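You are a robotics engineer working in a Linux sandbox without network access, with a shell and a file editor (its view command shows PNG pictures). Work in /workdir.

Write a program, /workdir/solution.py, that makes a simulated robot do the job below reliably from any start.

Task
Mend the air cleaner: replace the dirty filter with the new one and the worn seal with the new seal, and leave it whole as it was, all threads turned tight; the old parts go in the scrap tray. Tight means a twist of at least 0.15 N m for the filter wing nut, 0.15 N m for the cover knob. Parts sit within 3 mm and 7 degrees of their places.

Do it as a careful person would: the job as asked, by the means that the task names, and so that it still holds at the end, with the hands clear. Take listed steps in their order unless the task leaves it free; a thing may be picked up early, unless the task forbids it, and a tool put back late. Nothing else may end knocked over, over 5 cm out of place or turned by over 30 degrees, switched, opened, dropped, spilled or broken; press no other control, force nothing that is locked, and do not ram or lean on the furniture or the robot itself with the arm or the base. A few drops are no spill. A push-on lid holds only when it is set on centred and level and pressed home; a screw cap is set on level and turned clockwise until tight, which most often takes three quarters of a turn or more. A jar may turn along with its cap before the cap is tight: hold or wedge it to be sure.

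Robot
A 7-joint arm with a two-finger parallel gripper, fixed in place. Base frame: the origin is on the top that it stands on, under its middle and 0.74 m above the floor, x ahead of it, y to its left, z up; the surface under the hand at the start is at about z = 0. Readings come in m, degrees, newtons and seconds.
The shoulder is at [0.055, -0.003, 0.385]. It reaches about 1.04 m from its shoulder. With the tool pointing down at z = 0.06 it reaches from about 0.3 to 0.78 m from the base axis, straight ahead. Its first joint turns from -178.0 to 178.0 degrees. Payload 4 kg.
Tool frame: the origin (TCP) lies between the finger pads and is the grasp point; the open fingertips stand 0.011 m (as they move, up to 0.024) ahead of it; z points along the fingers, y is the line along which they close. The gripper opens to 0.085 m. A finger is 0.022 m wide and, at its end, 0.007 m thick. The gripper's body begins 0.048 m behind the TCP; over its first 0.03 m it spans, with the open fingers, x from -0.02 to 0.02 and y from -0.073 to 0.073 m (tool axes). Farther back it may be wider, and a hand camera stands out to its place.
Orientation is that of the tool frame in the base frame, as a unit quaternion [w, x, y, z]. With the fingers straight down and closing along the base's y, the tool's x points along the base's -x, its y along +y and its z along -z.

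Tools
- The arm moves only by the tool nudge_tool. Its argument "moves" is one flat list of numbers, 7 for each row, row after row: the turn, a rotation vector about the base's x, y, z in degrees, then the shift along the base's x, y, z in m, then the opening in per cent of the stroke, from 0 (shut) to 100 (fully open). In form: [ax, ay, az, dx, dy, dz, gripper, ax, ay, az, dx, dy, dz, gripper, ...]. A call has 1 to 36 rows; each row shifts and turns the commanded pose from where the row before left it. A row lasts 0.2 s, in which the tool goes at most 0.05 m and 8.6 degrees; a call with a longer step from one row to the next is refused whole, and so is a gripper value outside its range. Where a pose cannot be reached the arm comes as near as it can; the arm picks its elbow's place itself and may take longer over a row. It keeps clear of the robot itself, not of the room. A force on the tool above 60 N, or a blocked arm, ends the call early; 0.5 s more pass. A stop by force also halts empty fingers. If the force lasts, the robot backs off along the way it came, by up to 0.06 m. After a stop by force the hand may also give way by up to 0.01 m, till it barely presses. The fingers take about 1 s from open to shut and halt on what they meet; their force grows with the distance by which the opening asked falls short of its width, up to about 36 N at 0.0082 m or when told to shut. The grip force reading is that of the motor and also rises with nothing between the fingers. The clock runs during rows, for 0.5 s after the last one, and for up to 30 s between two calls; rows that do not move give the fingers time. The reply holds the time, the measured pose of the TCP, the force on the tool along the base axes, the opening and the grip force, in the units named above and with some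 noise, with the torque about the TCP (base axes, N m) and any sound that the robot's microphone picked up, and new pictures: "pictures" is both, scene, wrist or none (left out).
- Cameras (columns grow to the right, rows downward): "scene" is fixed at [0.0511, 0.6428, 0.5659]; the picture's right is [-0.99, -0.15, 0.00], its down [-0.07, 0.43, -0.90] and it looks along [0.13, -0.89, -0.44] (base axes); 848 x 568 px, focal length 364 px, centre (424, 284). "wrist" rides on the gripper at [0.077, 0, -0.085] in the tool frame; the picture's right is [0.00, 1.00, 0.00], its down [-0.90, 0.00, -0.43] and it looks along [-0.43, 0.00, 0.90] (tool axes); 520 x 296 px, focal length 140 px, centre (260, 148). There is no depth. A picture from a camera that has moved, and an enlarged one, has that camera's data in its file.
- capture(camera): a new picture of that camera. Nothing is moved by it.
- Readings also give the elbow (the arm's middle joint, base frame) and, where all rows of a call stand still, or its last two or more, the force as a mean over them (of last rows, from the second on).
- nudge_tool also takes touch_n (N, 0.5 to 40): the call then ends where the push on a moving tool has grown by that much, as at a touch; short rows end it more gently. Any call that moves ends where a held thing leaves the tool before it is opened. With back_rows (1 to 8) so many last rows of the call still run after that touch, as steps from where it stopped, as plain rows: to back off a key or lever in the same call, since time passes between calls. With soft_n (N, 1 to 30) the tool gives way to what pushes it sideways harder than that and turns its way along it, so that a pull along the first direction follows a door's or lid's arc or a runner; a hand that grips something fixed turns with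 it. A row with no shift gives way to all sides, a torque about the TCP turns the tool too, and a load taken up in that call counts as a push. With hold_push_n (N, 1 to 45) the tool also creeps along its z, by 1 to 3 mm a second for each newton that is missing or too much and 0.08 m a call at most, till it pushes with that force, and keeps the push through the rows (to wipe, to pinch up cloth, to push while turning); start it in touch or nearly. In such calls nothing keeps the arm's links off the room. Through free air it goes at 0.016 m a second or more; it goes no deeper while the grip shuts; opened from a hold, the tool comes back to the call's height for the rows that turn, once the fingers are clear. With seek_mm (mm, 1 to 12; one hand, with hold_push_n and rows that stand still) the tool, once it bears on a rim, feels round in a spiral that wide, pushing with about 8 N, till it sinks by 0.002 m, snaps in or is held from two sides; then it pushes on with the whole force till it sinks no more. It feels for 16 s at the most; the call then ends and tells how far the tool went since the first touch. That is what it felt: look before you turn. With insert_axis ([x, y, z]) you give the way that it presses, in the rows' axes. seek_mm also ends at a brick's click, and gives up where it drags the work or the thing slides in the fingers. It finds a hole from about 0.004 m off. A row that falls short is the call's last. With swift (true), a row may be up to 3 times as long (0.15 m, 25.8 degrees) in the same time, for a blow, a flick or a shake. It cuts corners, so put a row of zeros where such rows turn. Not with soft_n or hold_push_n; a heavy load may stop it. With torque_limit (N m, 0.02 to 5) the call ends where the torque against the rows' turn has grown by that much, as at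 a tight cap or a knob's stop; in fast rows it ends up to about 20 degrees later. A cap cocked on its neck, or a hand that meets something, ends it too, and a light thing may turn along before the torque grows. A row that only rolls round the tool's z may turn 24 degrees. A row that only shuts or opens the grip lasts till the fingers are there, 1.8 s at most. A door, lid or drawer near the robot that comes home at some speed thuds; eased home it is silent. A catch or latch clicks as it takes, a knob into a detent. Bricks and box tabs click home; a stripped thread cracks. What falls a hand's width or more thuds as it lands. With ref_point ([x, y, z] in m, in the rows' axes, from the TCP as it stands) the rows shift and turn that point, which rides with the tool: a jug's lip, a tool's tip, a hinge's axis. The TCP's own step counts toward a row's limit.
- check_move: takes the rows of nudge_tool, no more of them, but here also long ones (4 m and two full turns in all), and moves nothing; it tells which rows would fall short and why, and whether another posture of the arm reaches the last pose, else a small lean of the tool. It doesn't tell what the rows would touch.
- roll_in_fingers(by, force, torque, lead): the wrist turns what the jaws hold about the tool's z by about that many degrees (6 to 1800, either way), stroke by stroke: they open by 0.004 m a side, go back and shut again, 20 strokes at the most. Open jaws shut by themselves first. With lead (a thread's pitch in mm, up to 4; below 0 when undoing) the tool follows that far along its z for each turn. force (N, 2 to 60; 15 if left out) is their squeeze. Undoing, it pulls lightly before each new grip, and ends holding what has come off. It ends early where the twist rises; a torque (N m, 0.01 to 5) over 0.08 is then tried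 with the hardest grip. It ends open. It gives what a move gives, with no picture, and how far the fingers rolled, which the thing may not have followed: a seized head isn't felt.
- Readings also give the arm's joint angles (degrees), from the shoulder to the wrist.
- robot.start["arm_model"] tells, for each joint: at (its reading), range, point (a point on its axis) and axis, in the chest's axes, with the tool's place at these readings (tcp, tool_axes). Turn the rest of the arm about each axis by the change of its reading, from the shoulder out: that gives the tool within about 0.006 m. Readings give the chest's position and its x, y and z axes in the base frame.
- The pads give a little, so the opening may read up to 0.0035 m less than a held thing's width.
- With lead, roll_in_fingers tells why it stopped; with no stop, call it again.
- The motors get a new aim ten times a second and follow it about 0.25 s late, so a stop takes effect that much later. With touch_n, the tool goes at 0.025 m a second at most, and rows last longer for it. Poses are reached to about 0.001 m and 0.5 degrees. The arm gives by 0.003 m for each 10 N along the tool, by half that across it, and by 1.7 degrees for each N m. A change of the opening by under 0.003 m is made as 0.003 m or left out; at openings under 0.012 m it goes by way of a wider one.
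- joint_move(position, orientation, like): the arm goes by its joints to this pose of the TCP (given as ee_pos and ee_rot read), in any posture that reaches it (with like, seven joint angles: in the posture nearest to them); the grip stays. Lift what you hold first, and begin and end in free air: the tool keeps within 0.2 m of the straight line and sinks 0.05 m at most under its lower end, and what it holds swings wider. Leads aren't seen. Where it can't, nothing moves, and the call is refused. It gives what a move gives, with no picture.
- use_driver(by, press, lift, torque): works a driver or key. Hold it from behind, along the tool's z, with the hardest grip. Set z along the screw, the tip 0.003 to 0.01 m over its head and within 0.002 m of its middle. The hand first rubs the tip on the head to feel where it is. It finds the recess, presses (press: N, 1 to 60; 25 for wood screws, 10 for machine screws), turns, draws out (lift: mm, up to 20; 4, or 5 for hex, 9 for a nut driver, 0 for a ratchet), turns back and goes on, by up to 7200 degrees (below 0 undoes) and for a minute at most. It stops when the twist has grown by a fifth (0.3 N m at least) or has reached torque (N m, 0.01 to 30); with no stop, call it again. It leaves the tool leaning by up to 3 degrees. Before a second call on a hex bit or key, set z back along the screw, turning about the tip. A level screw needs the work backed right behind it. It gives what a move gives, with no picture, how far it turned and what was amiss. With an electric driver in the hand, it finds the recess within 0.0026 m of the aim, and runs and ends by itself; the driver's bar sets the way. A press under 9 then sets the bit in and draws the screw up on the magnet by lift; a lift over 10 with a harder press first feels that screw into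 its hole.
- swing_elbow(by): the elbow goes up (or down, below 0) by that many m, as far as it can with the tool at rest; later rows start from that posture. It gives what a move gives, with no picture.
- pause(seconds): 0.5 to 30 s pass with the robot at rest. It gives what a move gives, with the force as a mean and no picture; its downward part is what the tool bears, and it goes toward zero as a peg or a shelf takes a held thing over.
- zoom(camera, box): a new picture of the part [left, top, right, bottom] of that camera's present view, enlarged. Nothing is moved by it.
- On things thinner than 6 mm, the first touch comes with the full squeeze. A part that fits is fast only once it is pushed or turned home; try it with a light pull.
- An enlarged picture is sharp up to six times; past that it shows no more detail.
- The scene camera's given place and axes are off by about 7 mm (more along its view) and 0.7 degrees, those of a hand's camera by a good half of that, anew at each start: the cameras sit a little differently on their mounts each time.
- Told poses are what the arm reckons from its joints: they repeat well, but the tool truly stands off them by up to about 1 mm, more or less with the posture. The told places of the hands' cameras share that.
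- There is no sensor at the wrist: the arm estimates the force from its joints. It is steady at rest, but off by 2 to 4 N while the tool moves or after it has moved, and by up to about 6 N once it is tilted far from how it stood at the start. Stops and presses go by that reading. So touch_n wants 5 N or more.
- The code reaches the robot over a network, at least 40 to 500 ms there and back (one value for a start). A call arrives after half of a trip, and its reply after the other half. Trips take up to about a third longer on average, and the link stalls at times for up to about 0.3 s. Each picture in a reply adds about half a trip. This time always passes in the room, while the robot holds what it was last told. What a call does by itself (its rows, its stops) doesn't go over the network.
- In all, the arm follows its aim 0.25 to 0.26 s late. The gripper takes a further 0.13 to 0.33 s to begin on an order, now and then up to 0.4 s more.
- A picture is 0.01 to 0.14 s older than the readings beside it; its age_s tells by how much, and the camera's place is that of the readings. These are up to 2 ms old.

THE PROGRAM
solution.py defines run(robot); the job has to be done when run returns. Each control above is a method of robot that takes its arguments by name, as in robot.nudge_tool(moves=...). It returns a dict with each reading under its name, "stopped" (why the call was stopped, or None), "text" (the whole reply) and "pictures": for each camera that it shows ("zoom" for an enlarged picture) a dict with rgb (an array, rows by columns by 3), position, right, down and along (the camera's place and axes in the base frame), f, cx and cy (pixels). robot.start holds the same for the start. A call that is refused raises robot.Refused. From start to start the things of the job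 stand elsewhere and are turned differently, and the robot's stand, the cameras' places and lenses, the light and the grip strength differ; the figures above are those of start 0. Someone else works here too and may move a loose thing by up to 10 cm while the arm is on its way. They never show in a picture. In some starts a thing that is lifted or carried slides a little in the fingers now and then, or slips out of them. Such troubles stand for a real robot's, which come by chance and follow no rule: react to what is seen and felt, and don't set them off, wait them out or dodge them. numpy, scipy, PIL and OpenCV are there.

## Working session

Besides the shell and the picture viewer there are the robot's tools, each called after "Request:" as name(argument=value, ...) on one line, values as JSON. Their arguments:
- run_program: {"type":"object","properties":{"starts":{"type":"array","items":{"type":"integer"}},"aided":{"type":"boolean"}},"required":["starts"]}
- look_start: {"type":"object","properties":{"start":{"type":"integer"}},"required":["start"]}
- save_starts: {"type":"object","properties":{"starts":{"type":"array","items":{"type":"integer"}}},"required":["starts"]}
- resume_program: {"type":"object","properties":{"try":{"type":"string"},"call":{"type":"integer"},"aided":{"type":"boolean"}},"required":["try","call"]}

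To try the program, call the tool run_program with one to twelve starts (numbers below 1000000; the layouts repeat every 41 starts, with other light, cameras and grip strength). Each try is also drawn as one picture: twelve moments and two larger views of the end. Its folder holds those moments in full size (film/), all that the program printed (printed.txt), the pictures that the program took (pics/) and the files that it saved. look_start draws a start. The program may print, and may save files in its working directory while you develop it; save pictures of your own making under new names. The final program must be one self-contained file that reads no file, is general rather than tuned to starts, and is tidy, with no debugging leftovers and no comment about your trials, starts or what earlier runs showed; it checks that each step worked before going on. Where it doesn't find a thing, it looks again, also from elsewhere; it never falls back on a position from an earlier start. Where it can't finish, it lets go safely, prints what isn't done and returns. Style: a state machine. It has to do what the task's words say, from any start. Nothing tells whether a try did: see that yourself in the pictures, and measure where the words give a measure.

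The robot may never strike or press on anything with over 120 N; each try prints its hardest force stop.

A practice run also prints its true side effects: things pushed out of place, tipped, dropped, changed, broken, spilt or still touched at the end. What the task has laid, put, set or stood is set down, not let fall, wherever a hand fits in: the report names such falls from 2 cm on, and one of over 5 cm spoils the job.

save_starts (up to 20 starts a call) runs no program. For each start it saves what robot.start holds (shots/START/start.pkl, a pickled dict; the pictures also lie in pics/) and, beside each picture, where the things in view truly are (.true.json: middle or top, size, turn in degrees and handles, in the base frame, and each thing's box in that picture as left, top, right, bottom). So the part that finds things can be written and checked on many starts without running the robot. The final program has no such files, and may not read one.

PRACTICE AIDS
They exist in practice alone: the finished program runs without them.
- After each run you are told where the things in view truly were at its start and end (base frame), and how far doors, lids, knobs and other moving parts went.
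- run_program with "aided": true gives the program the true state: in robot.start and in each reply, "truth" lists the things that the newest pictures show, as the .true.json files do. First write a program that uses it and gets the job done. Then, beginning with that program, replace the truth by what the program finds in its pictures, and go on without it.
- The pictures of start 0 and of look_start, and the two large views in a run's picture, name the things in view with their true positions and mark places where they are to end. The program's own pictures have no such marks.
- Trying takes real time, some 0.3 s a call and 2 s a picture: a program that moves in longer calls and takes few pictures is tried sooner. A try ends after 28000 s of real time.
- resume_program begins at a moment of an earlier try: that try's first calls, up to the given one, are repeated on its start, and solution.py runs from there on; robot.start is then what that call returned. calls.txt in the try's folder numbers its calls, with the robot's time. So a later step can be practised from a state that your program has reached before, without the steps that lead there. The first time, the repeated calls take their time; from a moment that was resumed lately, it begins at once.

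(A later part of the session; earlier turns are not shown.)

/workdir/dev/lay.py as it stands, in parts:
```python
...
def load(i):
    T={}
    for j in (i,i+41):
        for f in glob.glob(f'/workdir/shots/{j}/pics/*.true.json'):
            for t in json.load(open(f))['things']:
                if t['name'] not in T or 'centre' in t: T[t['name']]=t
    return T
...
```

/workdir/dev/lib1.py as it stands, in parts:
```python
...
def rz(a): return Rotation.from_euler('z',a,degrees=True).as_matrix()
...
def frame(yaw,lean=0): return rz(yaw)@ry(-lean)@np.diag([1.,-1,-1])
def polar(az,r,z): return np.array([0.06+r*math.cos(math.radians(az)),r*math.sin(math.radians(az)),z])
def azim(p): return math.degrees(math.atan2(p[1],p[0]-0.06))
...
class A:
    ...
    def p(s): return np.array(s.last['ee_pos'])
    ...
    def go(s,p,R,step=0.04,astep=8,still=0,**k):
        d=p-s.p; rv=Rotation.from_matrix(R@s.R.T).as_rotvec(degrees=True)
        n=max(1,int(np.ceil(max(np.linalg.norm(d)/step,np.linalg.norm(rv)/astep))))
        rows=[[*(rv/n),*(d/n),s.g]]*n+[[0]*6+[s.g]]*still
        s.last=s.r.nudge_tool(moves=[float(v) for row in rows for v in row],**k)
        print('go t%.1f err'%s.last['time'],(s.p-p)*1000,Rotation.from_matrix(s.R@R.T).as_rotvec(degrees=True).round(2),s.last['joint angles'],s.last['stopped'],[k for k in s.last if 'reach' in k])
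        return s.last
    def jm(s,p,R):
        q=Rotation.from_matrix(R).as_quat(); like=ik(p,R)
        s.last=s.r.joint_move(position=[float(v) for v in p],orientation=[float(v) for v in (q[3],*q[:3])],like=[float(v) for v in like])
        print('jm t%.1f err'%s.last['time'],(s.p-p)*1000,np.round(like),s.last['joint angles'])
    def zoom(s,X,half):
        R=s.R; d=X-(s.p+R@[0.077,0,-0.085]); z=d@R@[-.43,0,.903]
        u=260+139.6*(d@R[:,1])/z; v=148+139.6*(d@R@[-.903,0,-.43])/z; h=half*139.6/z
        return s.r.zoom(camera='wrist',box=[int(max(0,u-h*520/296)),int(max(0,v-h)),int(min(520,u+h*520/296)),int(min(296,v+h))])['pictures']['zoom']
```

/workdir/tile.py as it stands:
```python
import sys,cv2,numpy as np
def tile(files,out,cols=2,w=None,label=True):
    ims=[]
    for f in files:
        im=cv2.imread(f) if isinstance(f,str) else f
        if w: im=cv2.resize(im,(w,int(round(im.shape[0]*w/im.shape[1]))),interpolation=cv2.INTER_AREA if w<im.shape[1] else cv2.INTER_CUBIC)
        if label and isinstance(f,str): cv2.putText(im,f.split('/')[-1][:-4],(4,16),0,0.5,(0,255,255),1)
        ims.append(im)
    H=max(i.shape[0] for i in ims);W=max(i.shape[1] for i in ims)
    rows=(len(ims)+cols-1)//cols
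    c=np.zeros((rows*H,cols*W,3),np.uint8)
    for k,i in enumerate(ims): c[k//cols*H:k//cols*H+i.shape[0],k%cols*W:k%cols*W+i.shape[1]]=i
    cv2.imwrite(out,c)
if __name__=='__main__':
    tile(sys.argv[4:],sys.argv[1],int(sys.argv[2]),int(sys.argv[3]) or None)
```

View /workdir/view/a.jpg

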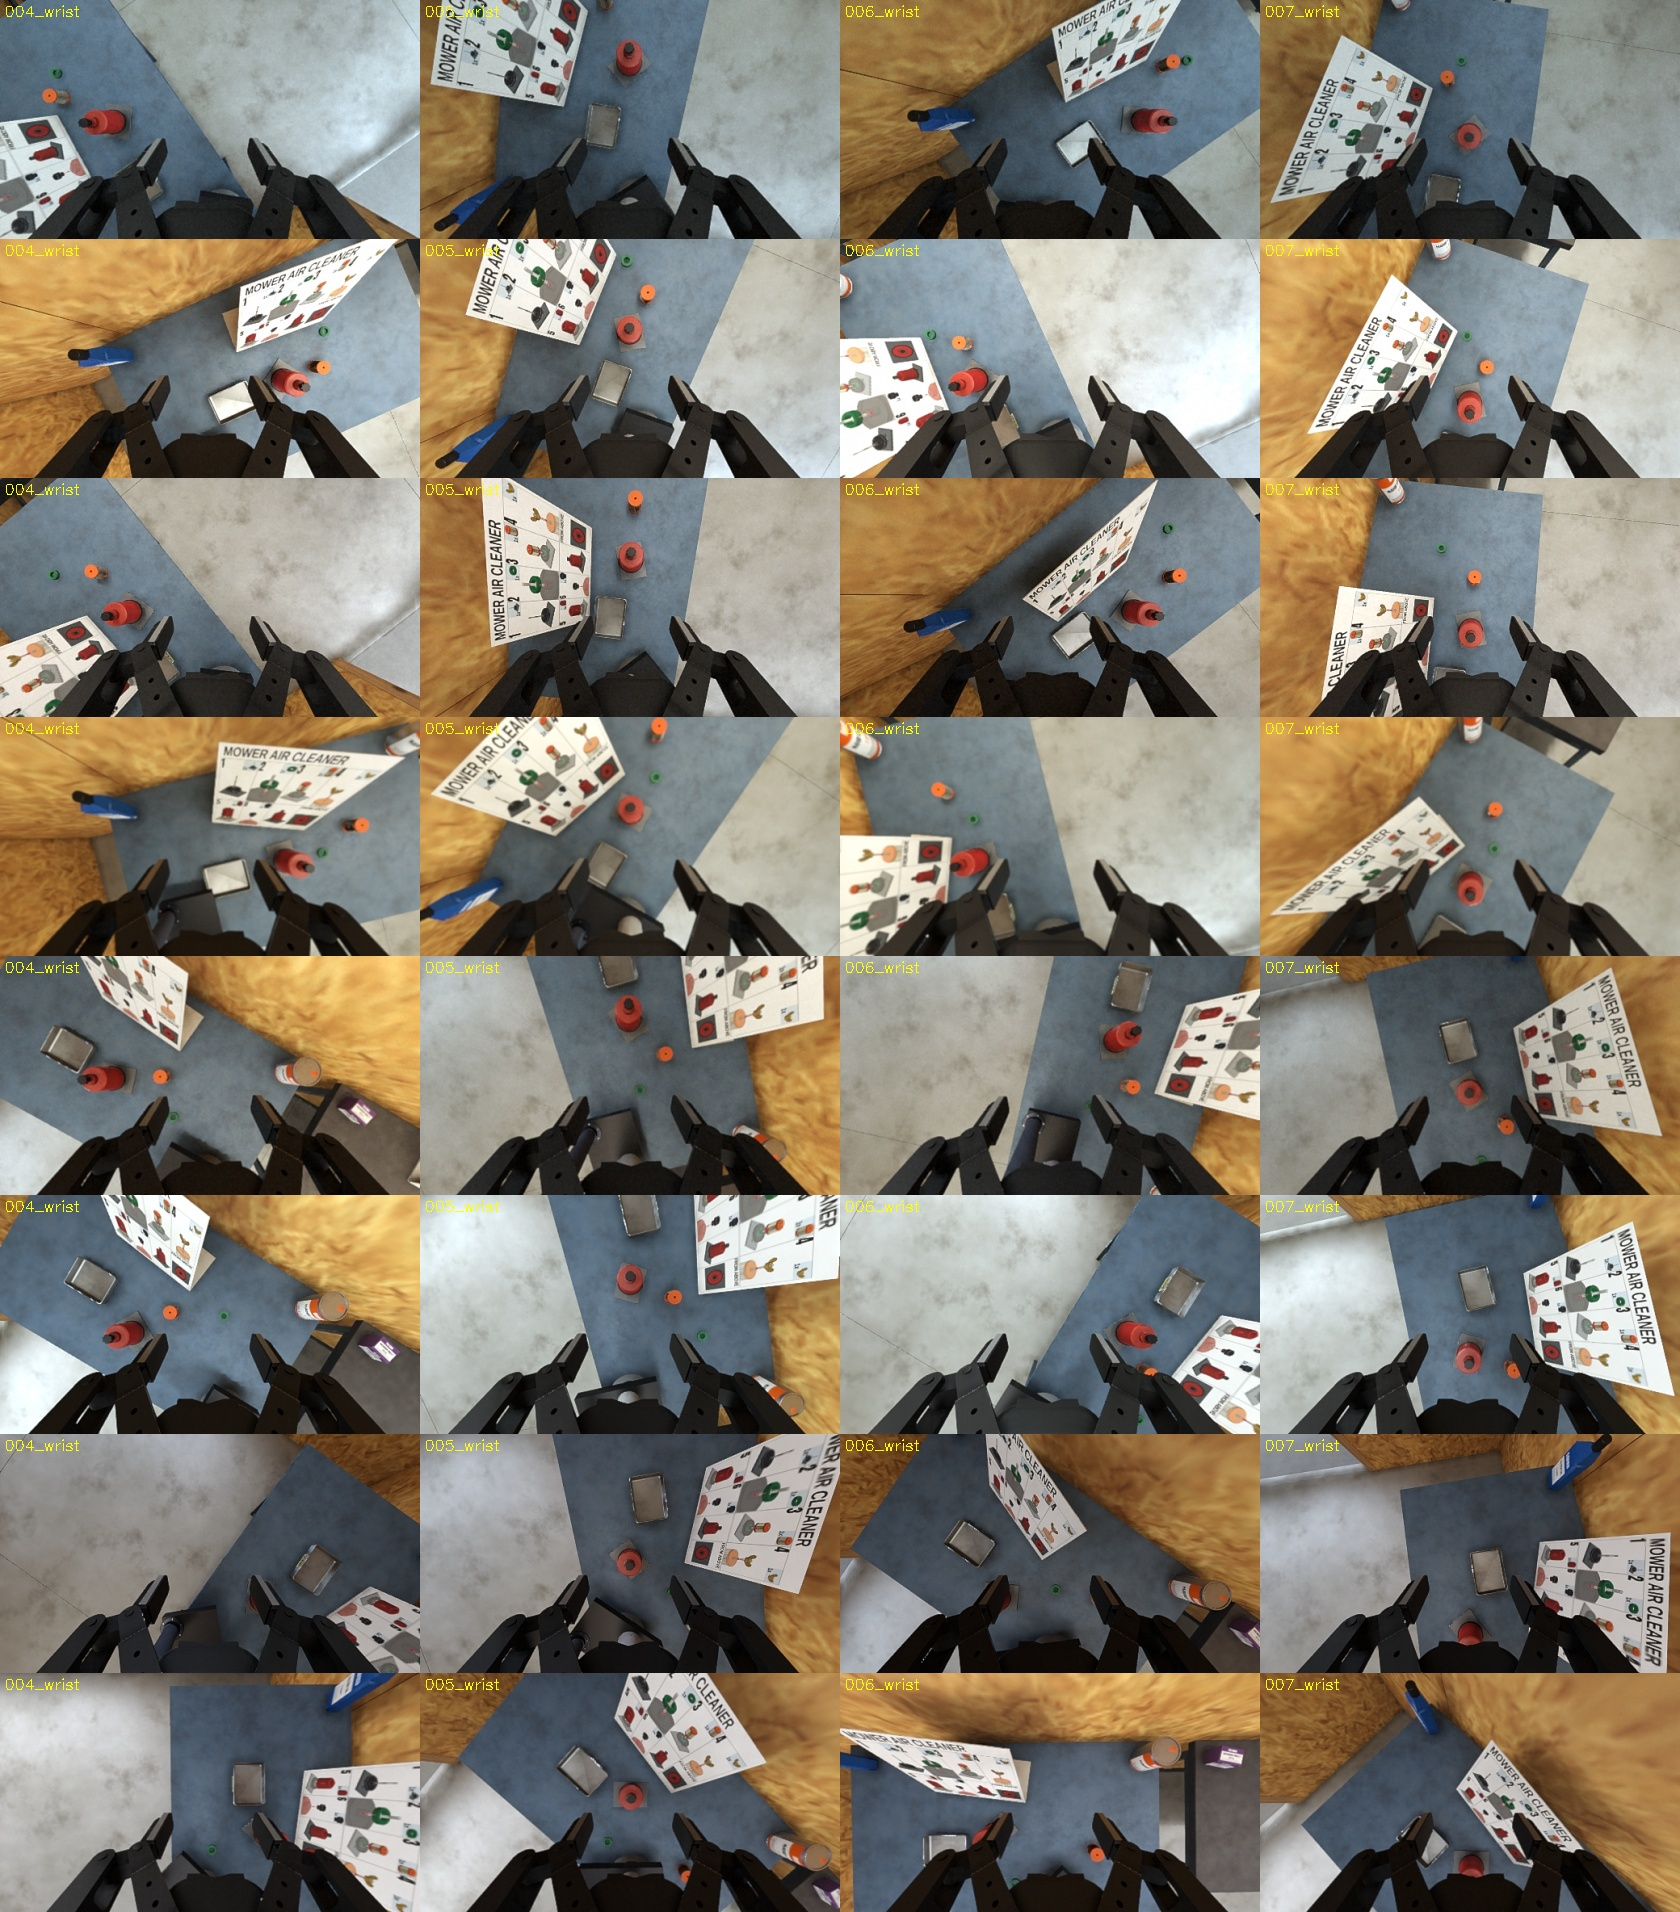

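```bash
cd /workdir && tail -5 runs/017_start2/calls.txt | cut -c1-300; grep -A0 "^14 ee\|^25 ee\|^31 ee\|^24 ee" layouts.txt | cut -c1-110; ls runs/016_start14/film; python3 - <<'E'
import pickle,numpy as np
print(sorted({tuple(np.round(pickle.load(open(f'shots/{i}/start.pkl','rb'))['pictures']['scene']['position'],1).tolist()) for i in range(43)}))
for i in range(43):
    s=pickle.load(open(f'shots/{i}/start.pkl','rb')); p=s['ee_pos']
    print(i,round(np.degrees(np.arctan2(p[1],p[0]-.06))),round(np.hypot(p[0]-.06,p[1]),2),round(p[2],2),end=' | ')
E
python3 tile.py view/a.jpg 2 800 $(ls runs/016_start14/film/* | sed -n '4p;5p') $(ls runs/016_start14/film/* | tail -2)
```

```text
88 77.2 s check_move
89 77.2 s check_move
90 77.3 s check_move
91 77.4 s check_move
92 77.5 s check_move
14 ee [0.3218, 0.2981, 0.2975] [0.0, -0.001, 1.0, 0.0] cam [0.3987 0.4985 0.7215] 426.1 (568, 848, 3) 139.6 (2
--
24 ee [0.5125, 0.1805, 0.3521] [0.0, 0.0, 1.0, 0.0] cam [ 0.2255 -0.4949  0.5663] 337.0 (568, 848, 3) 139.6 (2
--
25 ee [-0.1076, 0.4472, 0.2978] [-0.001, -0.001, 1.0, 0.0] cam [ 0.2162 -0.4937  0.7261] 360.0 (568, 848, 3) 1
--
31 ee [-0.2191, 0.4047, 0.2936] [-0.001, 0.0, 1.0, 0.0] cam [0.3955 0.648  0.563 ] 298.7 (568, 848, 3) 139.6 (
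00_0s.png
01_9s.png
02_9s.png
03_13s.png
04_21s.png
05_21s.png
06_26s.png
07_26s.png
08_31s.png
09_37s.png
10_37s.png
11_38s.png
[(0.0, -0.6, 0.7), (0.0, 0.6, 0.6), (0.1, -0.6, 0.6), (0.1, -0.6, 0.7), (0.1, 0.5, 0.6), (0.1, 0.5, 0.7), (0.1, 0.6, 0.6), (0.1, 0.6, 0.7), (0.2, -0.6, 0.6), (0.2, -0.6, 0.7), (0.2, -0.5, 0.6), (0.2, -0.5, 0.7), (0.2, 0.5, 0.6), (0.2, 0.5, 0.7), (0.4, -0.6, 0.6), (0.4, -0.5, 0.6), (0.4, -0.5, 0.7), (0.4, 0.5, 0.6), (0.4, 0.5, 0.7), (0.4, 0.6, 0.6)]
0 -64 0.47 0.27 | 1 -27 0.49 0.32 | 2 -58 0.43 0.36 | 3 119 0.49 0.31 | 4 -79 0.44 0.33 | 5 -17 0.47 0.32 | 6 -75 0.44 0.3 | 7 -48 0.46 0.33 | 8 81 0.42 0.28 | 9 50 0.5 0.34 | 10 11 0.49 0.36 | 11 -63 0.48 0.29 | 12 -64 0.42 0.31 | 13 -40 0.4 0.33 | 14 49 0.4 0.3 | 15 62 0.42 0.32 | 16 74 0.52 0.26 | 17 -91 0.5 0.29 | 18 1 0.4 0.35 | 19 -41 0.39 0.33 | 20 -55 0.46 0.3 | 21 -6 0.48 0.32 | 22 5 0.51 0.27 | 23 -40 0.43 0.33 | 24 22 0.49 0.35 | 25 111 0.48 0.3 | 26 -60 0.41 0.36 | 27 -51 0.45 0.3 | 28 1 0.48 0.28 | 29 48 0.45 0.29 | 30 48 0.43 0.26 | 31 125 0.49 0.29 | 32 -40 0.45 0.28 | 33 -50 0.41 0.3 | 34 -25 0.55 0.26 | 35 -37 0.49 0.26 | 36 33 0.49 0.36 | 37 -80 0.51 0.31 | 38 -83 0.48 0.36 | 39 -51 0.39 0.28 | 40 -68 0.46 0.27 | 41 -18 0.49 0.36 | 42 -95 0.46 0.32 | 
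```

View /workdir/view/a.jpg

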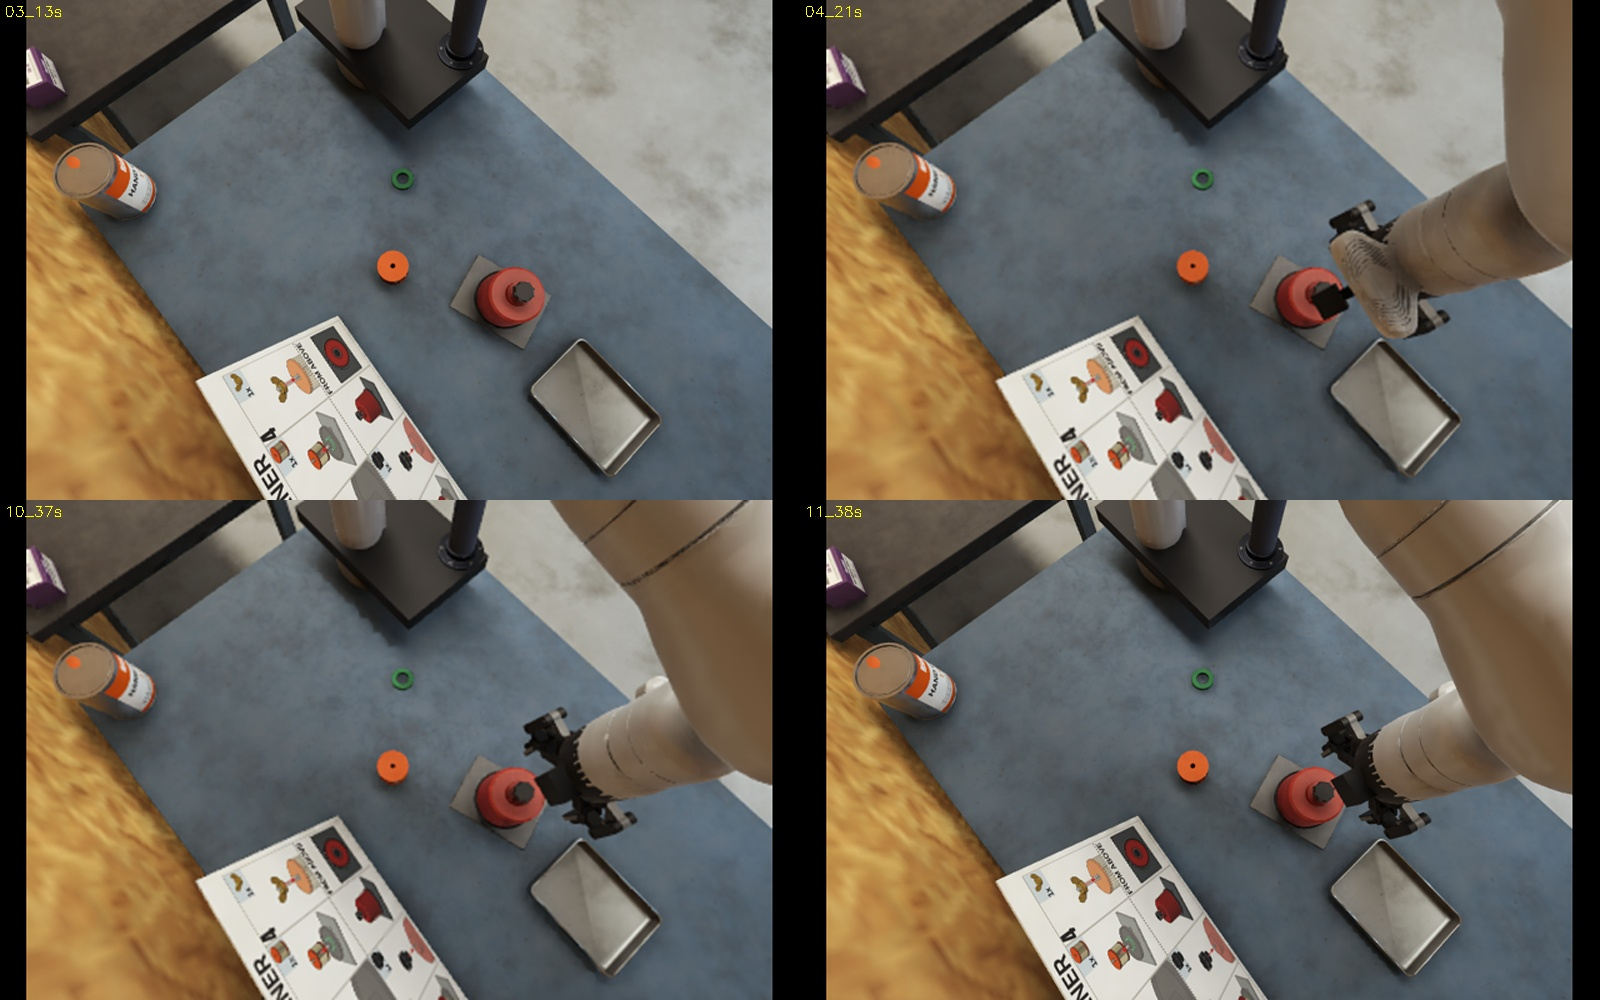

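```bash
cd /workdir && cat dev/lib1.py - > solution.py <<'E'
def run(robot):
    a=A(robot); p=polar(30,0.5,0.35); R=frame(30); a.jm(p,R)
    seen=0
    for r,z,lean,dy in ((0.26,0.03,0,0),(0.3,0.15,0,0),(0.5,0.1,0,0),(0.4,0.42,25,0),(0.4,0.42,0,0),(0.6,0.15,0,90),(0.6,0.15,0,-90),(0.3,0.03,30,90),(0.3,0.03,30,-90),(0.85,0.03,30,0)):
        rows=[]; pp=a.p; RR=a.R
        way=[(polar(30,0.5+(r-.5)*k/4,0.35+(z-.35)*k/4),frame(30+dy*k/4,lean*k/4)) for k in range(1,5)]+[(polar(az,r,z),frame(az+dy,lean)) for az in range(35,145,5)]
        for q,Q in way:
            rows+=[*Rotation.from_matrix(Q@RR.T).as_rotvec(degrees=True),*(q-pp),100]; pp=q; RR=Q
        rep=robot.check_move(moves=[float(v) for v in rows])
        print(r,z,lean,dy,[(k,str(v)[:260]) for k,v in rep.items() if k not in('text','time','stopped','pictures','truth')])
E
```

```text
(no output)
```

Request:
run_program(starts=[14], aided=true)

```text
start 14: the program ran to its end; ended at 9 s after 11 calls; force stops 0; side effects: none; picture: runs/018_start14/film.png
truly, at the start (base frame, m): air cleaner base middle [0.208, 0.575, 0.069], turned -73.0 degrees; new seal middle [0.18, 0.264, 0.005], turned 163.0 degrees; new filter middle [0.321, 0.394, 0.024], turned -129.0 degrees; air cleaner cover middle [0.208, 0.575, 0.079], turned -73.0 degrees; cover knob middle [0.208, 0.575, 0.139], turned -73.0 degrees; scrap tray top [0.22, 0.81, 0.004], turned -90.0 degrees; air cleaner leaflet middle [0.571, 0.59, 0.133], turned -95.0 degrees
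truly, at the end (base frame, m): air cleaner base middle [0.208, 0.575, 0.069], turned -73.0 degrees; new seal middle [0.18, 0.264, 0.005], turned 163.0 degrees; new filter middle [0.321, 0.394, 0.024], turned -129.0 degrees; air cleaner cover middle [0.208, 0.575, 0.079], turned -73.0 degrees; cover knob middle [0.208, 0.575, 0.139], turned -73.0 degrees; scrap tray top [0.22, 0.81, 0.004], turned -90.0 degrees; air cleaner leaflet middle [0.571, 0.59, 0.133], turned -95.0 degrees
jm t7.2 err [-0.1127  0.      0.1   ] [30. 28.  0. 79. -0. 72.  0.] [30.3, 28.4, 0.8, 79.3, -0.4, 72.3, 0.2]
0.26 0.03 0 0 [('would fall short', "row 20, 21, 22, 23, 24, 25, 26 (row 20: the arm would meet the robot's body; short by 0.018 m and 4.0 degrees; no clear posture reaches the last pose from here; it does with the tool turned by [12.0, -10.0, 0.0] degrees about the base axes)")]
0.3 0.15 0 0 [('every row is in reach', '')]
0.5 0.1 0 0 [('every row is in reach', '')]
0.4 0.42 25 0 [('would fall short', "row 21, 22, 23, 24, 25, 26 (row 21: the arm would meet the robot's body; short by 0.023 m and 3.0 degrees; another posture of the arm reaches the last pose)")]
0.4 0.42 0 0 [('every row is in reach', '')]
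0.6 0.15 0 90 [('would fall short', "row 26 (row 26: the arm would meet the robot's body; short by 0.044 m and 4.0 degrees; another posture of the arm reaches the last pose)")]
0.6 0.15 0 -90 [('would fall short', "row 26 (row 26: the arm would meet the robot's body; short by 0.043 m and 4.0 degrees; another posture of the arm reaches the last pose)")]
0.3 0.03 30 90 [('would fall short', "row 20, 21, 22, 23, 24, 25, 26 (row 20: the arm would meet the robot's body; short by 0.009 m and 2.0 degrees; no clear posture reaches the last pose from here; it does with the tool turned by [-8.0, -10.0, 7.0] degrees about the base axes)")]
0.3 0.03 30 -90 [('would fall short', "row 12, 13, 14, 15, 16, 17, 18, 19, 20, 21, 22, 23, 24, 25, 26 (row 12: the arm would meet the robot's body; short by 0.009 m and 2.0 degrees; another posture of the arm reaches the last pose)")]
0.85 0.03 30 0 [('would fall short', "row 23, 24, 25, 26 (row 23: the arm would meet the robot's body; short by 0.048 m and 3.0 degrees; another posture of the arm reaches the last pose)")]
```

```bash
cd /workdir && python3 tile.py view/a.jpg 4 420 $(for s in 0 9 30 14 26 36; do ls runs/016_start$s/pics/*_zoom.png | sed -n '1p;3p;4p;5p'; done); python3 - <<'E'
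import pickle
d=pickle.load(open('runs/016_start0/data.pkl','rb'))
for p,q,z in d['cal']: print(p,q,{k:(v if k!='rgb' else v.shape) for k,v in z.items()})
E
```

```text
[0.5479, -0.3376, 0.2801] [0.001, 0.954, -0.298, 0.0] {'position': array([ 0.6104, -0.3812,  0.3645]), 'right': array([-0.5681, -0.823 ,  0.0032]), 'down': array([-0.7425,  0.5142,  0.4294]), 'along': array([-0.355 ,  0.2415, -0.9032]), 'f': 536.5, 'cx': 261.9, 'cy': 238.3, 'age_s': 0.076, 'rgb': (296, 520, 3)}
[0.5476, -0.3376, 0.2793] [0.0, -0.465, 0.885, 0.0] {'position': array([ 0.5031, -0.4011,  0.3641]), 'right': array([-0.8244,  0.5661, -0.0023]), 'down': array([0.5107, 0.7454, 0.4285]), 'along': array([ 0.2442,  0.352 , -0.9036]), 'f': 536.5, 'cx': 261.9, 'cy': 238.3, 'age_s': 0.094, 'rgb': (296, 520, 3)}
[0.5487, -0.338, 0.1803] [0.0, -0.462, 0.887, 0.001] {'position': array([ 0.5037, -0.4012,  0.2647]), 'right': array([-8.204e-01,  5.717e-01,  8.000e-04]), 'down': array([0.5165, 0.7406, 0.4298]), 'along': array([ 0.2452,  0.3532, -0.9029]), 'f': 359.3, 'cx': 260.0, 'cy': 153.1, 'age_s': 0.081, 'rgb': (296, 520, 3)}
[0.5474, -0.3381, 0.1807] [0.001, 0.955, -0.296, 0.0] {'position': array([ 0.6101, -0.3816,  0.2649]), 'right': array([-0.5645, -0.8255,  0.0026]), 'down': array([-0.7449,  0.5107,  0.4294]), 'along': array([-0.3557,  0.2404, -0.9031]), 'f': 359.3, 'cx': 262.6, 'cy': 153.1, 'age_s': 0.106, 'rgb': (296, 520, 3)}
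[0.5481, -0.338, 0.1792] [0.0, 0.886, 0.463, -0.001] {'position': array([ 0.5913, -0.2753,  0.2636]), 'right': array([ 0.821 , -0.571 , -0.0009]), 'down': array([-0.5142, -0.7402,  0.4332]), 'along': array([-0.248 , -0.3553, -0.9013]), 'f': 357.5, 'cx': 261.3, 'cy': 151.8, 'age_s': 0.084, 'rgb': (296, 520, 3)}
[0.5485, -0.3379, 0.2807] [0.0, 0.887, 0.462, -0.001] {'position': array([ 0.5918, -0.2749,  0.3645]), 'right': array([ 8.207e-01, -5.715e-01,  1.000e-04]), 'down': array([-0.515 , -0.7396,  0.4332]), 'along': array([-0.2476, -0.3556, -0.9013]), 'f': 536.5, 'cx': 261.9, 'cy': 238.3, 'age_s': 0.077, 'rgb': (296, 520, 3)}
```

View /workdir/view/a.jpg

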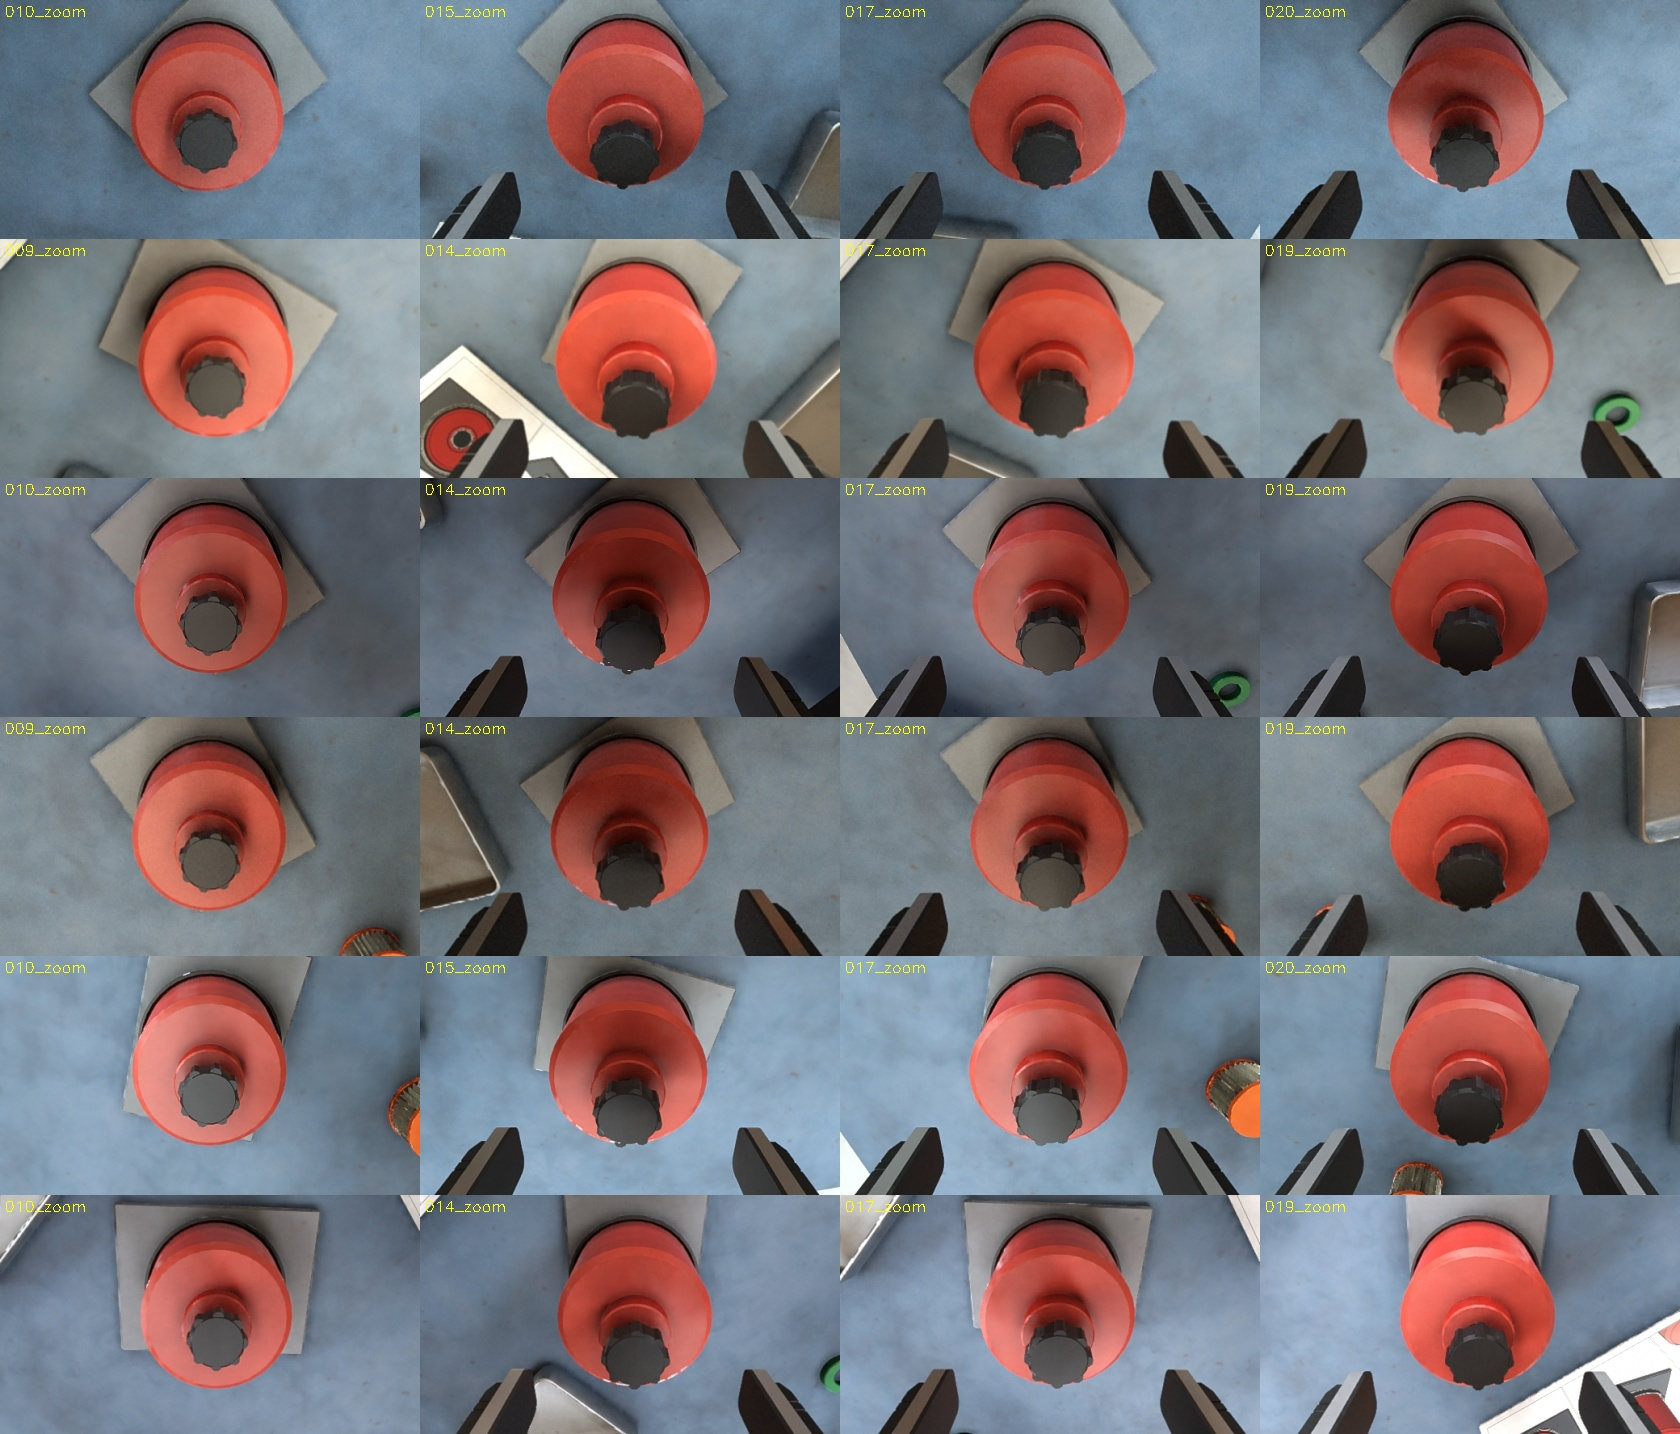

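```bash
cd /workdir && cat > dev/vis0.py <<'E'
import numpy as np, cv2, math
from scipy.spatial.transform import Rotation
from scipy.optimize import least_squares
np.set_printoptions(precision=4,suppress=True,linewidth=200)
class View:
    def __init__(s,pic,mount=np.zeros(6)):
        s.pic=pic; s.rgb=pic['rgb'].astype(np.float32); s.f=pic['f']; s.c=np.array([pic['cx'],pic['cy']]); s.set(mount)
    def set(s,mount):
        A=Rotation.from_matrix(np.stack([s.pic['right'],s.pic['down'],s.pic['along']],1)).as_matrix()
        s.eye=s.pic['position']+A@mount[:3]; s.A=A@Rotation.from_rotvec(mount[3:]).as_matrix(); return s
    def project(s,X):
        d=(X-s.eye)@s.A; return s.c+s.f*d[...,:2]/np.maximum(d[...,2:],1e-3)
def sample(im,uv):
    uv=(uv-.5).astype(np.float32); return cv2.remap(im,uv[...,0],uv[...,1],cv2.INTER_LINEAR,borderMode=cv2.BORDER_REPLICATE)
def ring(r,z,n=72):
    a=np.arange(n)*2*np.pi/n; return np.stack([r*np.cos(a),r*np.sin(a),np.full(n,z)],1)
def edges(im,uv,n,reach):
    t=np.arange(-reach-1,reach+1.01,.5); P=sample(im,uv[:,None]+n[:,None]*t[:,None])
    g=P[:,:-4]-P[:,4:]; t=t[2:-2]; k=np.clip(g.argmax(1),1,len(t)-2); i=np.arange(len(k))
    a,b,c=g[i,k-1],g[i,k],g[i,k+1]; off=np.clip(.5*(a-c)/np.minimum(a-2*b+c,-1e-6),-1,1)
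    return t[k]+.5*off,b
def redness(rgb): return cv2.GaussianBlur(rgb[...,0]-rgb[...,1:].max(-1),(0,0),.8)
def show(v,uvs,scale=2,cols=((0,255,0),(255,255,0),(255,0,255),(0,255,255))):
    im=cv2.resize(v.pic['rgb'][...,::-1],None,fx=scale,fy=scale,interpolation=cv2.INTER_CUBIC)
    for k,uv in enumerate(uvs):
        for u in uv.reshape(-1,2): cv2.circle(im,tuple(int(x) for x in np.clip((u*scale-.5)*16,-1e6,1e6)),12,cols[k%len(cols)],-1,cv2.LINE_AA,4)
    return im
E
cat > dev/cal0.py <<'E'
import sys,pickle,glob; sys.path.insert(0,'dev')
from vis0 import *
from tile import tile
def model(d): return np.vstack([ring(d[0],d[1]),ring(d[2],d[3])])
def calib(data,d,free=False):
    views=[View(z) for _,_,z in data['cal']]; F=[redness(v.rgb) for v in views]
    x=np.r_[np.zeros(6),data['c'][:2],d]
    for reach in (25,12,4,3):
        obs=[]
        for v,f in zip(views,F):
            v.set(x[:6]); uv=v.project(model(x[8:])+[x[6],x[7],0]); h=cv2.convexHull(uv.astype(np.float32),returnPoints=False)[:,0]
            nxt=h//72*72+(h+1)%72; prv=h//72*72+(h-1)%72; t=uv[nxt]-uv[prv]; n=np.stack([t[:,1],-t[:,0]],1); n/=np.linalg.norm(n,axis=1)[:,None]
            n*=np.sign(((uv[h]-uv.mean(0))*n).sum(1))[:,None]
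            o,s=edges(f,uv[h],n,reach); ok=s>8
            obs.append((h[ok],(uv[h]+n*o[:,None])[ok],n[ok]))
        def res(y,prior=True):
            y=np.r_[y,x[len(y):]]
            r=[((v.set(y[:6]).project(model(y[8:])[h]+[y[6],y[7],0])-e)*n).sum(1) for v,(h,e,n) in zip(views,obs)]
            return np.concatenate(r+([y[:3]/.004*.5,y[3:6]/.008*.5] if prior else []))
        k=len(x) if free else 8
        sol=least_squares(res,x[:k],loss='cauchy',f_scale=max(.5,reach/6),x_scale=.001); x[:k]=sol.x
    r=res(x,False); return x,np.median(abs(r)),views,obs
if __name__=='__main__':
    D=[]
    for f in sorted(glob.glob('runs/016*/data.pkl')):
        data=pickle.load(open(f,'rb'))
        x,r,views,obs=calib(data,np.array([.049,.108,.052,.04]),True); D.append(x[8:])
        print(f[5:16],'t',(x[:3]*1e3).round(1),'r',np.degrees(x[3:6]).round(2),'c',((x[6:8]-data['c'][:2])*1e3).round(2),'dims',(x[8:]*1e3).round(2),round(r,2))
    print(np.mean(D,0))
    tile([show(v,[o[1],v.project(model(x[8:])[o[0]]+[x[6],x[7],0])],1.6) for v,o in list(zip(views,obs))[:4]],'view/a.jpg',2)
E
python3 dev/cal0.py
```

```text
016_start0/ t [ 2.   3.  -1.7] r [-0.05  0.34 -0.04] c [-1.33 -1.2 ] dims [ 45.95 113.24  49.61  34.79] 0.19
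016_start1/ t [-3.8  0.7  1.3] r [-0.37  1.54 -3.14] c [ 0.9  -0.96] dims [ 45.81 106.97  49.44  28.99] 0.13
016_start14 t [ 9.9 -0.6  6.8] r [-0.1  -3.01  7.86] c [-0.76  0.17] dims [ 45.88 106.66  49.66  29.02] 0.16
016_start26 t [0.6 2.1 1.4] r [-0.34  0.15 -0.34] c [ 0.27 -0.26] dims [ 45.89 112.44  49.61  34.57] 0.19
016_start30 t [ 0.7 -2.3  5.4] r [ 0.08 -0.14 -0.12] c [ 0.91 -0.42] dims [ 45.92 106.45  49.61  28.2 ] 0.13
016_start32 t [-6.5 -2.4 -5.5] r [-0.24 -0.   -0.72] c [-0.97  0.38] dims [ 46.   108.11  49.89  30.44] 0.16
016_start36 t [ 0.2 -1.8  2.9] r [ 0.34 -1.1   2.08] c [ 1.54 -0.05] dims [ 46.08 105.12  49.81  27.36] 0.2
016_start38 t [ 3.1  0.7 -7.2] r [ 0.73  0.3  -0.03] c [-2.14 -0.2 ] dims [ 45.97 107.12  49.7   29.07] 0.15
016_start6/ t [ 3.3  2.4 -9.1] r [ 0.01 -1.76  2.73] c [0.83 0.28] dims [ 45.87 114.2   49.47  36.05] 0.16
016_start9/ t [-0.2 -1.2  7.5] r [ 0.34 -0.64 -0.01] c [-1.33  1.02] dims [ 46.01 107.8   49.94  30.08] 0.2
[0.0459 0.1088 0.0497 0.0309]
```

```bash
cd /workdir && sed -i "s/^        print('go t/        0 and print('go t/; s/^        print('jm t/        0 and print('jm t/" dev/lib1.py && cat dev/lib1.py - > solution.py <<'E'
def run(robot):
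    a=A(robot)
    c=np.array([t for t in robot.start['truth'] if t['name']=='cover knob'][0]['centre']); az=azim(c); rc=math.hypot(c[0]-0.06,c[1])
    out=dict(c=c,survey=[],cal=[],start=robot.start['pictures'],truth=list(robot.start['truth']))
    p=a.p; p[2]=0.42; a.go(p,a.R)
    sg=1 if azim(p)>az else -1
    first=True
    for d,r,lean in ((30*sg,0.42,15),(0,0.36,10),(-30*sg,0.42,15),(0,0.62,25)):
        b=min(az+d,92)
        if first: a.jm(polar(b,r,0.42),frame(b,lean)); first=False; rep=robot.capture(camera='wrist')
        else: rep=a.go(polar(b,r,0.42),frame(b,lean),still=1,pictures='both' if d==-30*sg else 'wrist')
        out['survey'].append(rep['pictures']); out['truth']+=rep.get('truth',[])
    for yaw,z,ox,oy,lean in ((0,.30,0,0,0),(0,.22,0,0,30),(0,0.22,-.11,0,0),(0,.22,-.05,.09,0),(0,.22,-.05,-.09,0),(-90,0.25,0,0,0),(-90,0.19,0,0,0),(0,0.19,0,0,0),(90,0.19,0,0,0),(90,0.25,0,0,0),(90,0.22,-.11,0,0)):
        p=np.array([c[0],c[1],z])+rz(az+yaw)@[ox,oy,0]; a.go(p,frame(az+yaw,lean),still=1)
        out['cal'].append((a.last['ee_pos'],a.last['ee_rot'],a.zoom(np.array([c[0],c[1],0.09]),0.075)))
    j=a.last['joint angles']; p=a.p; t=a.last['time']; a.last=robot.swing_elbow(by=0.3); print(j,a.last['joint angles'],a.p-p,a.last['time']-t)
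    pickle.dump(out,open('data.pkl','wb'))
E
```

```text
(no output)
```

Request:
run_program(starts=[2,3,8,17,28,31], aided=true)

```text
start 2: the program ran to its end; ended at 40 s after 29 calls; force stops 0; side effects: none; picture: runs/019_start2/film.png
truly, at the start (base frame, m): air cleaner base middle [0.502, -0.225, 0.069], turned -67.0 degrees; new seal middle [0.677, -0.317, 0.005], turned -108.0 degrees; new filter middle [0.561, -0.43, 0.024], turned -93.0 degrees; air cleaner cover middle [0.502, -0.225, 0.079], turned -67.0 degrees; cover knob middle [0.502, -0.225, 0.139], turned -67.0 degrees; scrap tray top [0.361, -0.05, 0.004], turned -45.0 degrees
truly, at the end (base frame, m): air cleaner base middle [0.502, -0.225, 0.069], turned -67.0 degrees; new seal middle [0.677, -0.317, 0.005], turned -108.0 degrees; new filter middle [0.561, -0.43, 0.024], turned -93.0 degrees; air cleaner cover middle [0.502, -0.225, 0.079], turned -67.0 degrees; cover knob middle [0.502, -0.225, 0.139], turned -67.0 degrees; scrap tray top [0.361, -0.05, 0.004], turned -45.0 degrees; scrap tray middle [0.361, -0.05, 0.015], turned -45.0 degrees; air cleaner leaflet middle [0.773, -0.054, 0.133], turned -33.0 degrees
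[-62.7, 44.3, -39.5, 88.2, 30.8, 58.9, 77.9] [-48.7, 38.8, -14.6, 88.7, 10.8, 53.9, 93.7] [0.0006 0.0003 0.0005] 1.8000000000000043

start 3: the program ran to its end; ended at 43 s after 29 calls; force stops 0; side effects: none; picture: runs/019_start3/film.png
truly, at the start (base frame, m): air cleaner base middle [0.133, 0.45, 0.069], turned 68.0 degrees; new seal middle [0.262, 0.546, 0.005], turned 151.0 degrees; new filter middle [0.367, 0.345, 0.024], turned -76.0 degrees; air cleaner cover middle [0.133, 0.45, 0.079], turned 68.0 degrees; cover knob middle [0.133, 0.45, 0.139], turned 68.0 degrees; scrap tray top [0.014, 0.255, 0.004], turned 45.0 degrees; scrap tray middle [0.014, 0.255, 0.015], turned 45.0 degrees; air cleaner leaflet middle [0.062, 0.709, 0.133], turned 35.0 degrees; oil bottle middle [-0.534, 0.272, 0.109], turned 33.0 degrees
truly, at the end (base frame, m): air cleaner base middle [0.133, 0.45, 0.069], turned 68.0 degrees; new seal middle [0.262, 0.546, 0.005], turned 151.0 degrees; new filter middle [0.367, 0.345, 0.024], turned -76.0 degrees; air cleaner cover middle [0.133, 0.45, 0.079], turned 68.0 degrees; cover knob middle [0.133, 0.45, 0.139], turned 68.0 degrees; scrap tray top [0.014, 0.255, 0.004], turned 45.0 degrees; air cleaner leaflet middle [0.062, 0.709, 0.133], turned 35.0 degrees; scrap tray middle [0.014, 0.255, 0.015], turned 45.0 degrees
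[46.3, 38.1, -32.5, 96.8, 24.9, 52.4, 82.2] [61.2, 34.1, -9.0, 97.4, 6.9, 49.1, 97.8] [-0.0005  0.0007  0.0006] 2.200000000000003

start 8: the program crashed; ended at 1 s after 2 calls; force stops 0; side effects: none; picture: runs/019_start8/film.png
truly, at the start (base frame, m): air cleaner base middle [0.238, 0.59, 0.069], turned -81.0 degrees; new seal middle [0.287, 0.262, 0.005], turned -171.0 degrees; new filter middle [0.101, 0.433, 0.024], turned -140.0 degrees; air cleaner cover middle [0.238, 0.59, 0.079], turned -81.0 degrees; cover knob middle [0.238, 0.59, 0.139], turned -81.0 degrees; scrap tray top [0.516, 0.629, 0.004], turned -135.0 degrees; air cleaner leaflet middle [0.484, 0.207, 0.133], turned -134.0 degrees
truly, at the end (base frame, m): air cleaner base middle [0.238, 0.59, 0.069], turned -81.0 degrees; new seal middle [0.287, 0.262, 0.005], turned -171.0 degrees; new filter middle [0.101, 0.433, 0.024], turned -140.0 degrees; air cleaner cover middle [0.238, 0.59, 0.079], turned -81.0 degrees; cover knob middle [0.238, 0.59, 0.139], turned -81.0 degrees; scrap tray top [0.516, 0.629, 0.004], turned -135.0 degrees
Traceback (most recent call last):
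  File "solution.py", line 48, in run
    if first: a.jm(polar(b,r,0.42),frame(b,lean)); first=False; rep=robot.capture(camera='wrist')
              ~~~~^^^^^^^^^^^^^^^^^^^^^^^^^^^^^^^
  File "solution.py", line 33, in jm
    s.last=s.r.joint_move(position=[float(v) for v in p],orientation=[float(v) for v in (q[3],*q[:3])],like=[float(v) for v in like])
           ~~~~~~~~~~~~~~^^^^^^^^^^^^^^^^^^^^^^^^^^^^^^^^^^^^^^^^^^^^^^^^^^^^^^^^^^^^^^^^^^^^^^^^^^^^^^^^^^^^^^^^^^^^^^^^^^^^^^^^^^^^
Refused: it found no way there; nothing moved

start 17: the program ran to its end; ended at 49 s after 29 calls; force stops 0; side effects: none; picture: runs/019_start17/film.png
truly, at the start (base frame, m): air cleaner base middle [0.169, -0.408, 0.069], turned -100.0 degrees; new seal middle [0.025, -0.493, 0.005], turned -121.0 degrees; new filter middle [0.213, -0.709, 0.024], turned -43.0 degrees; air cleaner cover middle [0.169, -0.408, 0.079], turned -100.0 degrees; cover knob middle [0.169, -0.408, 0.139], turned -100.0 degrees; scrap tray top [0.22, -0.19, 0.004], turned -90.0 degrees; air cleaner leaflet middle [0.442, -0.483, 0.133], turned -86.0 degrees
truly, at the end (base frame, m): air cleaner base middle [0.169, -0.408, 0.069], turned -100.0 degrees; new seal middle [0.025, -0.493, 0.005], turned -121.0 degrees; new filter middle [0.213, -0.709, 0.024], turned -43.0 degrees; air cleaner cover middle [0.169, -0.408, 0.079], turned -100.0 degrees; cover knob middle [0.169, -0.408, 0.139], turned -100.0 degrees; scrap tray top [0.22, -0.19, 0.004], turned -90.0 degrees; scrap tray middle [0.22, -0.19, 0.015], turned -90.0 degrees; air cleaner leaflet middle [0.442, -0.483, 0.133], turned -86.0 degrees
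[-120.9, 40.0, -48.5, 102.9, 36.5, 54.2, 71.6] [-99.3, 31.1, -13.8, 103.8, 10.0, 46.3, 95.6] [0.0005 0.0002 0.0003] 2.799999999999997

start 28: the program ran to its end; ended at 44 s after 29 calls; force stops 0; side effects: none; picture: runs/019_start28/film.png
truly, at the start (base frame, m): air cleaner base middle [0.402, 0.075, 0.069], turned 14.0 degrees; new seal middle [0.465, 0.309, 0.005], turned -147.0 degrees; new filter middle [0.711, 0.336, 0.024], turned -44.0 degrees; air cleaner cover middle [0.402, 0.075, 0.079], turned 14.0 degrees; cover knob middle [0.402, 0.075, 0.139], turned 14.0 degrees; scrap tray top [0.19, 0.22, 0.004], turned 0.0 degrees
truly, at the end (base frame, m): air cleaner base middle [0.402, 0.075, 0.069], turned 14.0 degrees; new seal middle [0.465, 0.309, 0.005], turned -147.0 degrees; new filter middle [0.711, 0.336, 0.024], turned -44.0 degrees; air cleaner cover middle [0.402, 0.075, 0.079], turned 14.0 degrees; cover knob middle [0.402, 0.075, 0.139], turned 14.0 degrees; scrap tray top [0.19, 0.22, 0.004], turned 0.0 degrees; scrap tray middle [0.19, 0.22, 0.015], turned 0.0 degrees
[-41.3, 33.4, -51.1, 115.8, 35.4, 47.5, 72.1] [-31.6, 28.1, -35.9, 116.1, 23.9, 43.0, 83.4] [0.0001 0.0004 0.0001] 2.1000000000000014

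start 31: the program ran to its end; ended at 52 s after 29 calls; force stops 0; side effects: none; picture: runs/019_start31/film.png
truly, at the start (base frame, m): air cleaner base middle [0.109, 0.602, 0.069], turned -178.0 degrees; new seal middle [0.167, 0.252, 0.005], turned 44.0 degrees; new filter middle [0.301, 0.367, 0.024], turned -130.0 degrees; air cleaner cover middle [0.109, 0.602, 0.079], turned -178.0 degrees; cover knob middle [0.109, 0.602, 0.139], turned -178.0 degrees; scrap tray top [0.22, 0.81, 0.004], turned -90.0 degrees
truly, at the end (base frame, m): air cleaner base middle [0.109, 0.602, 0.069], turned -178.0 degrees; new seal middle [0.167, 0.252, 0.005], turned 44.0 degrees; new filter middle [0.301, 0.367, 0.024], turned -130.0 degrees; air cleaner cover middle [0.109, 0.602, 0.079], turned -178.0 degrees; cover knob middle [0.109, 0.602, 0.139], turned -178.0 degrees; scrap tray top [0.22, 0.81, 0.004], turned -90.0 degrees; scrap tray middle [0.22, 0.81, 0.015], turned -90.0 degrees; air cleaner leaflet middle [0.529, 0.587, 0.133], turned -84.0 degrees
[66.0, 52.5, -20.1, 61.6, 16.9, 68.8, 90.4] [70.5, 51.3, -9.8, 61.8, 8.3, 67.8, 95.6] [-0.0002  0.0002  0.0001] 1.8999999999999986
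```

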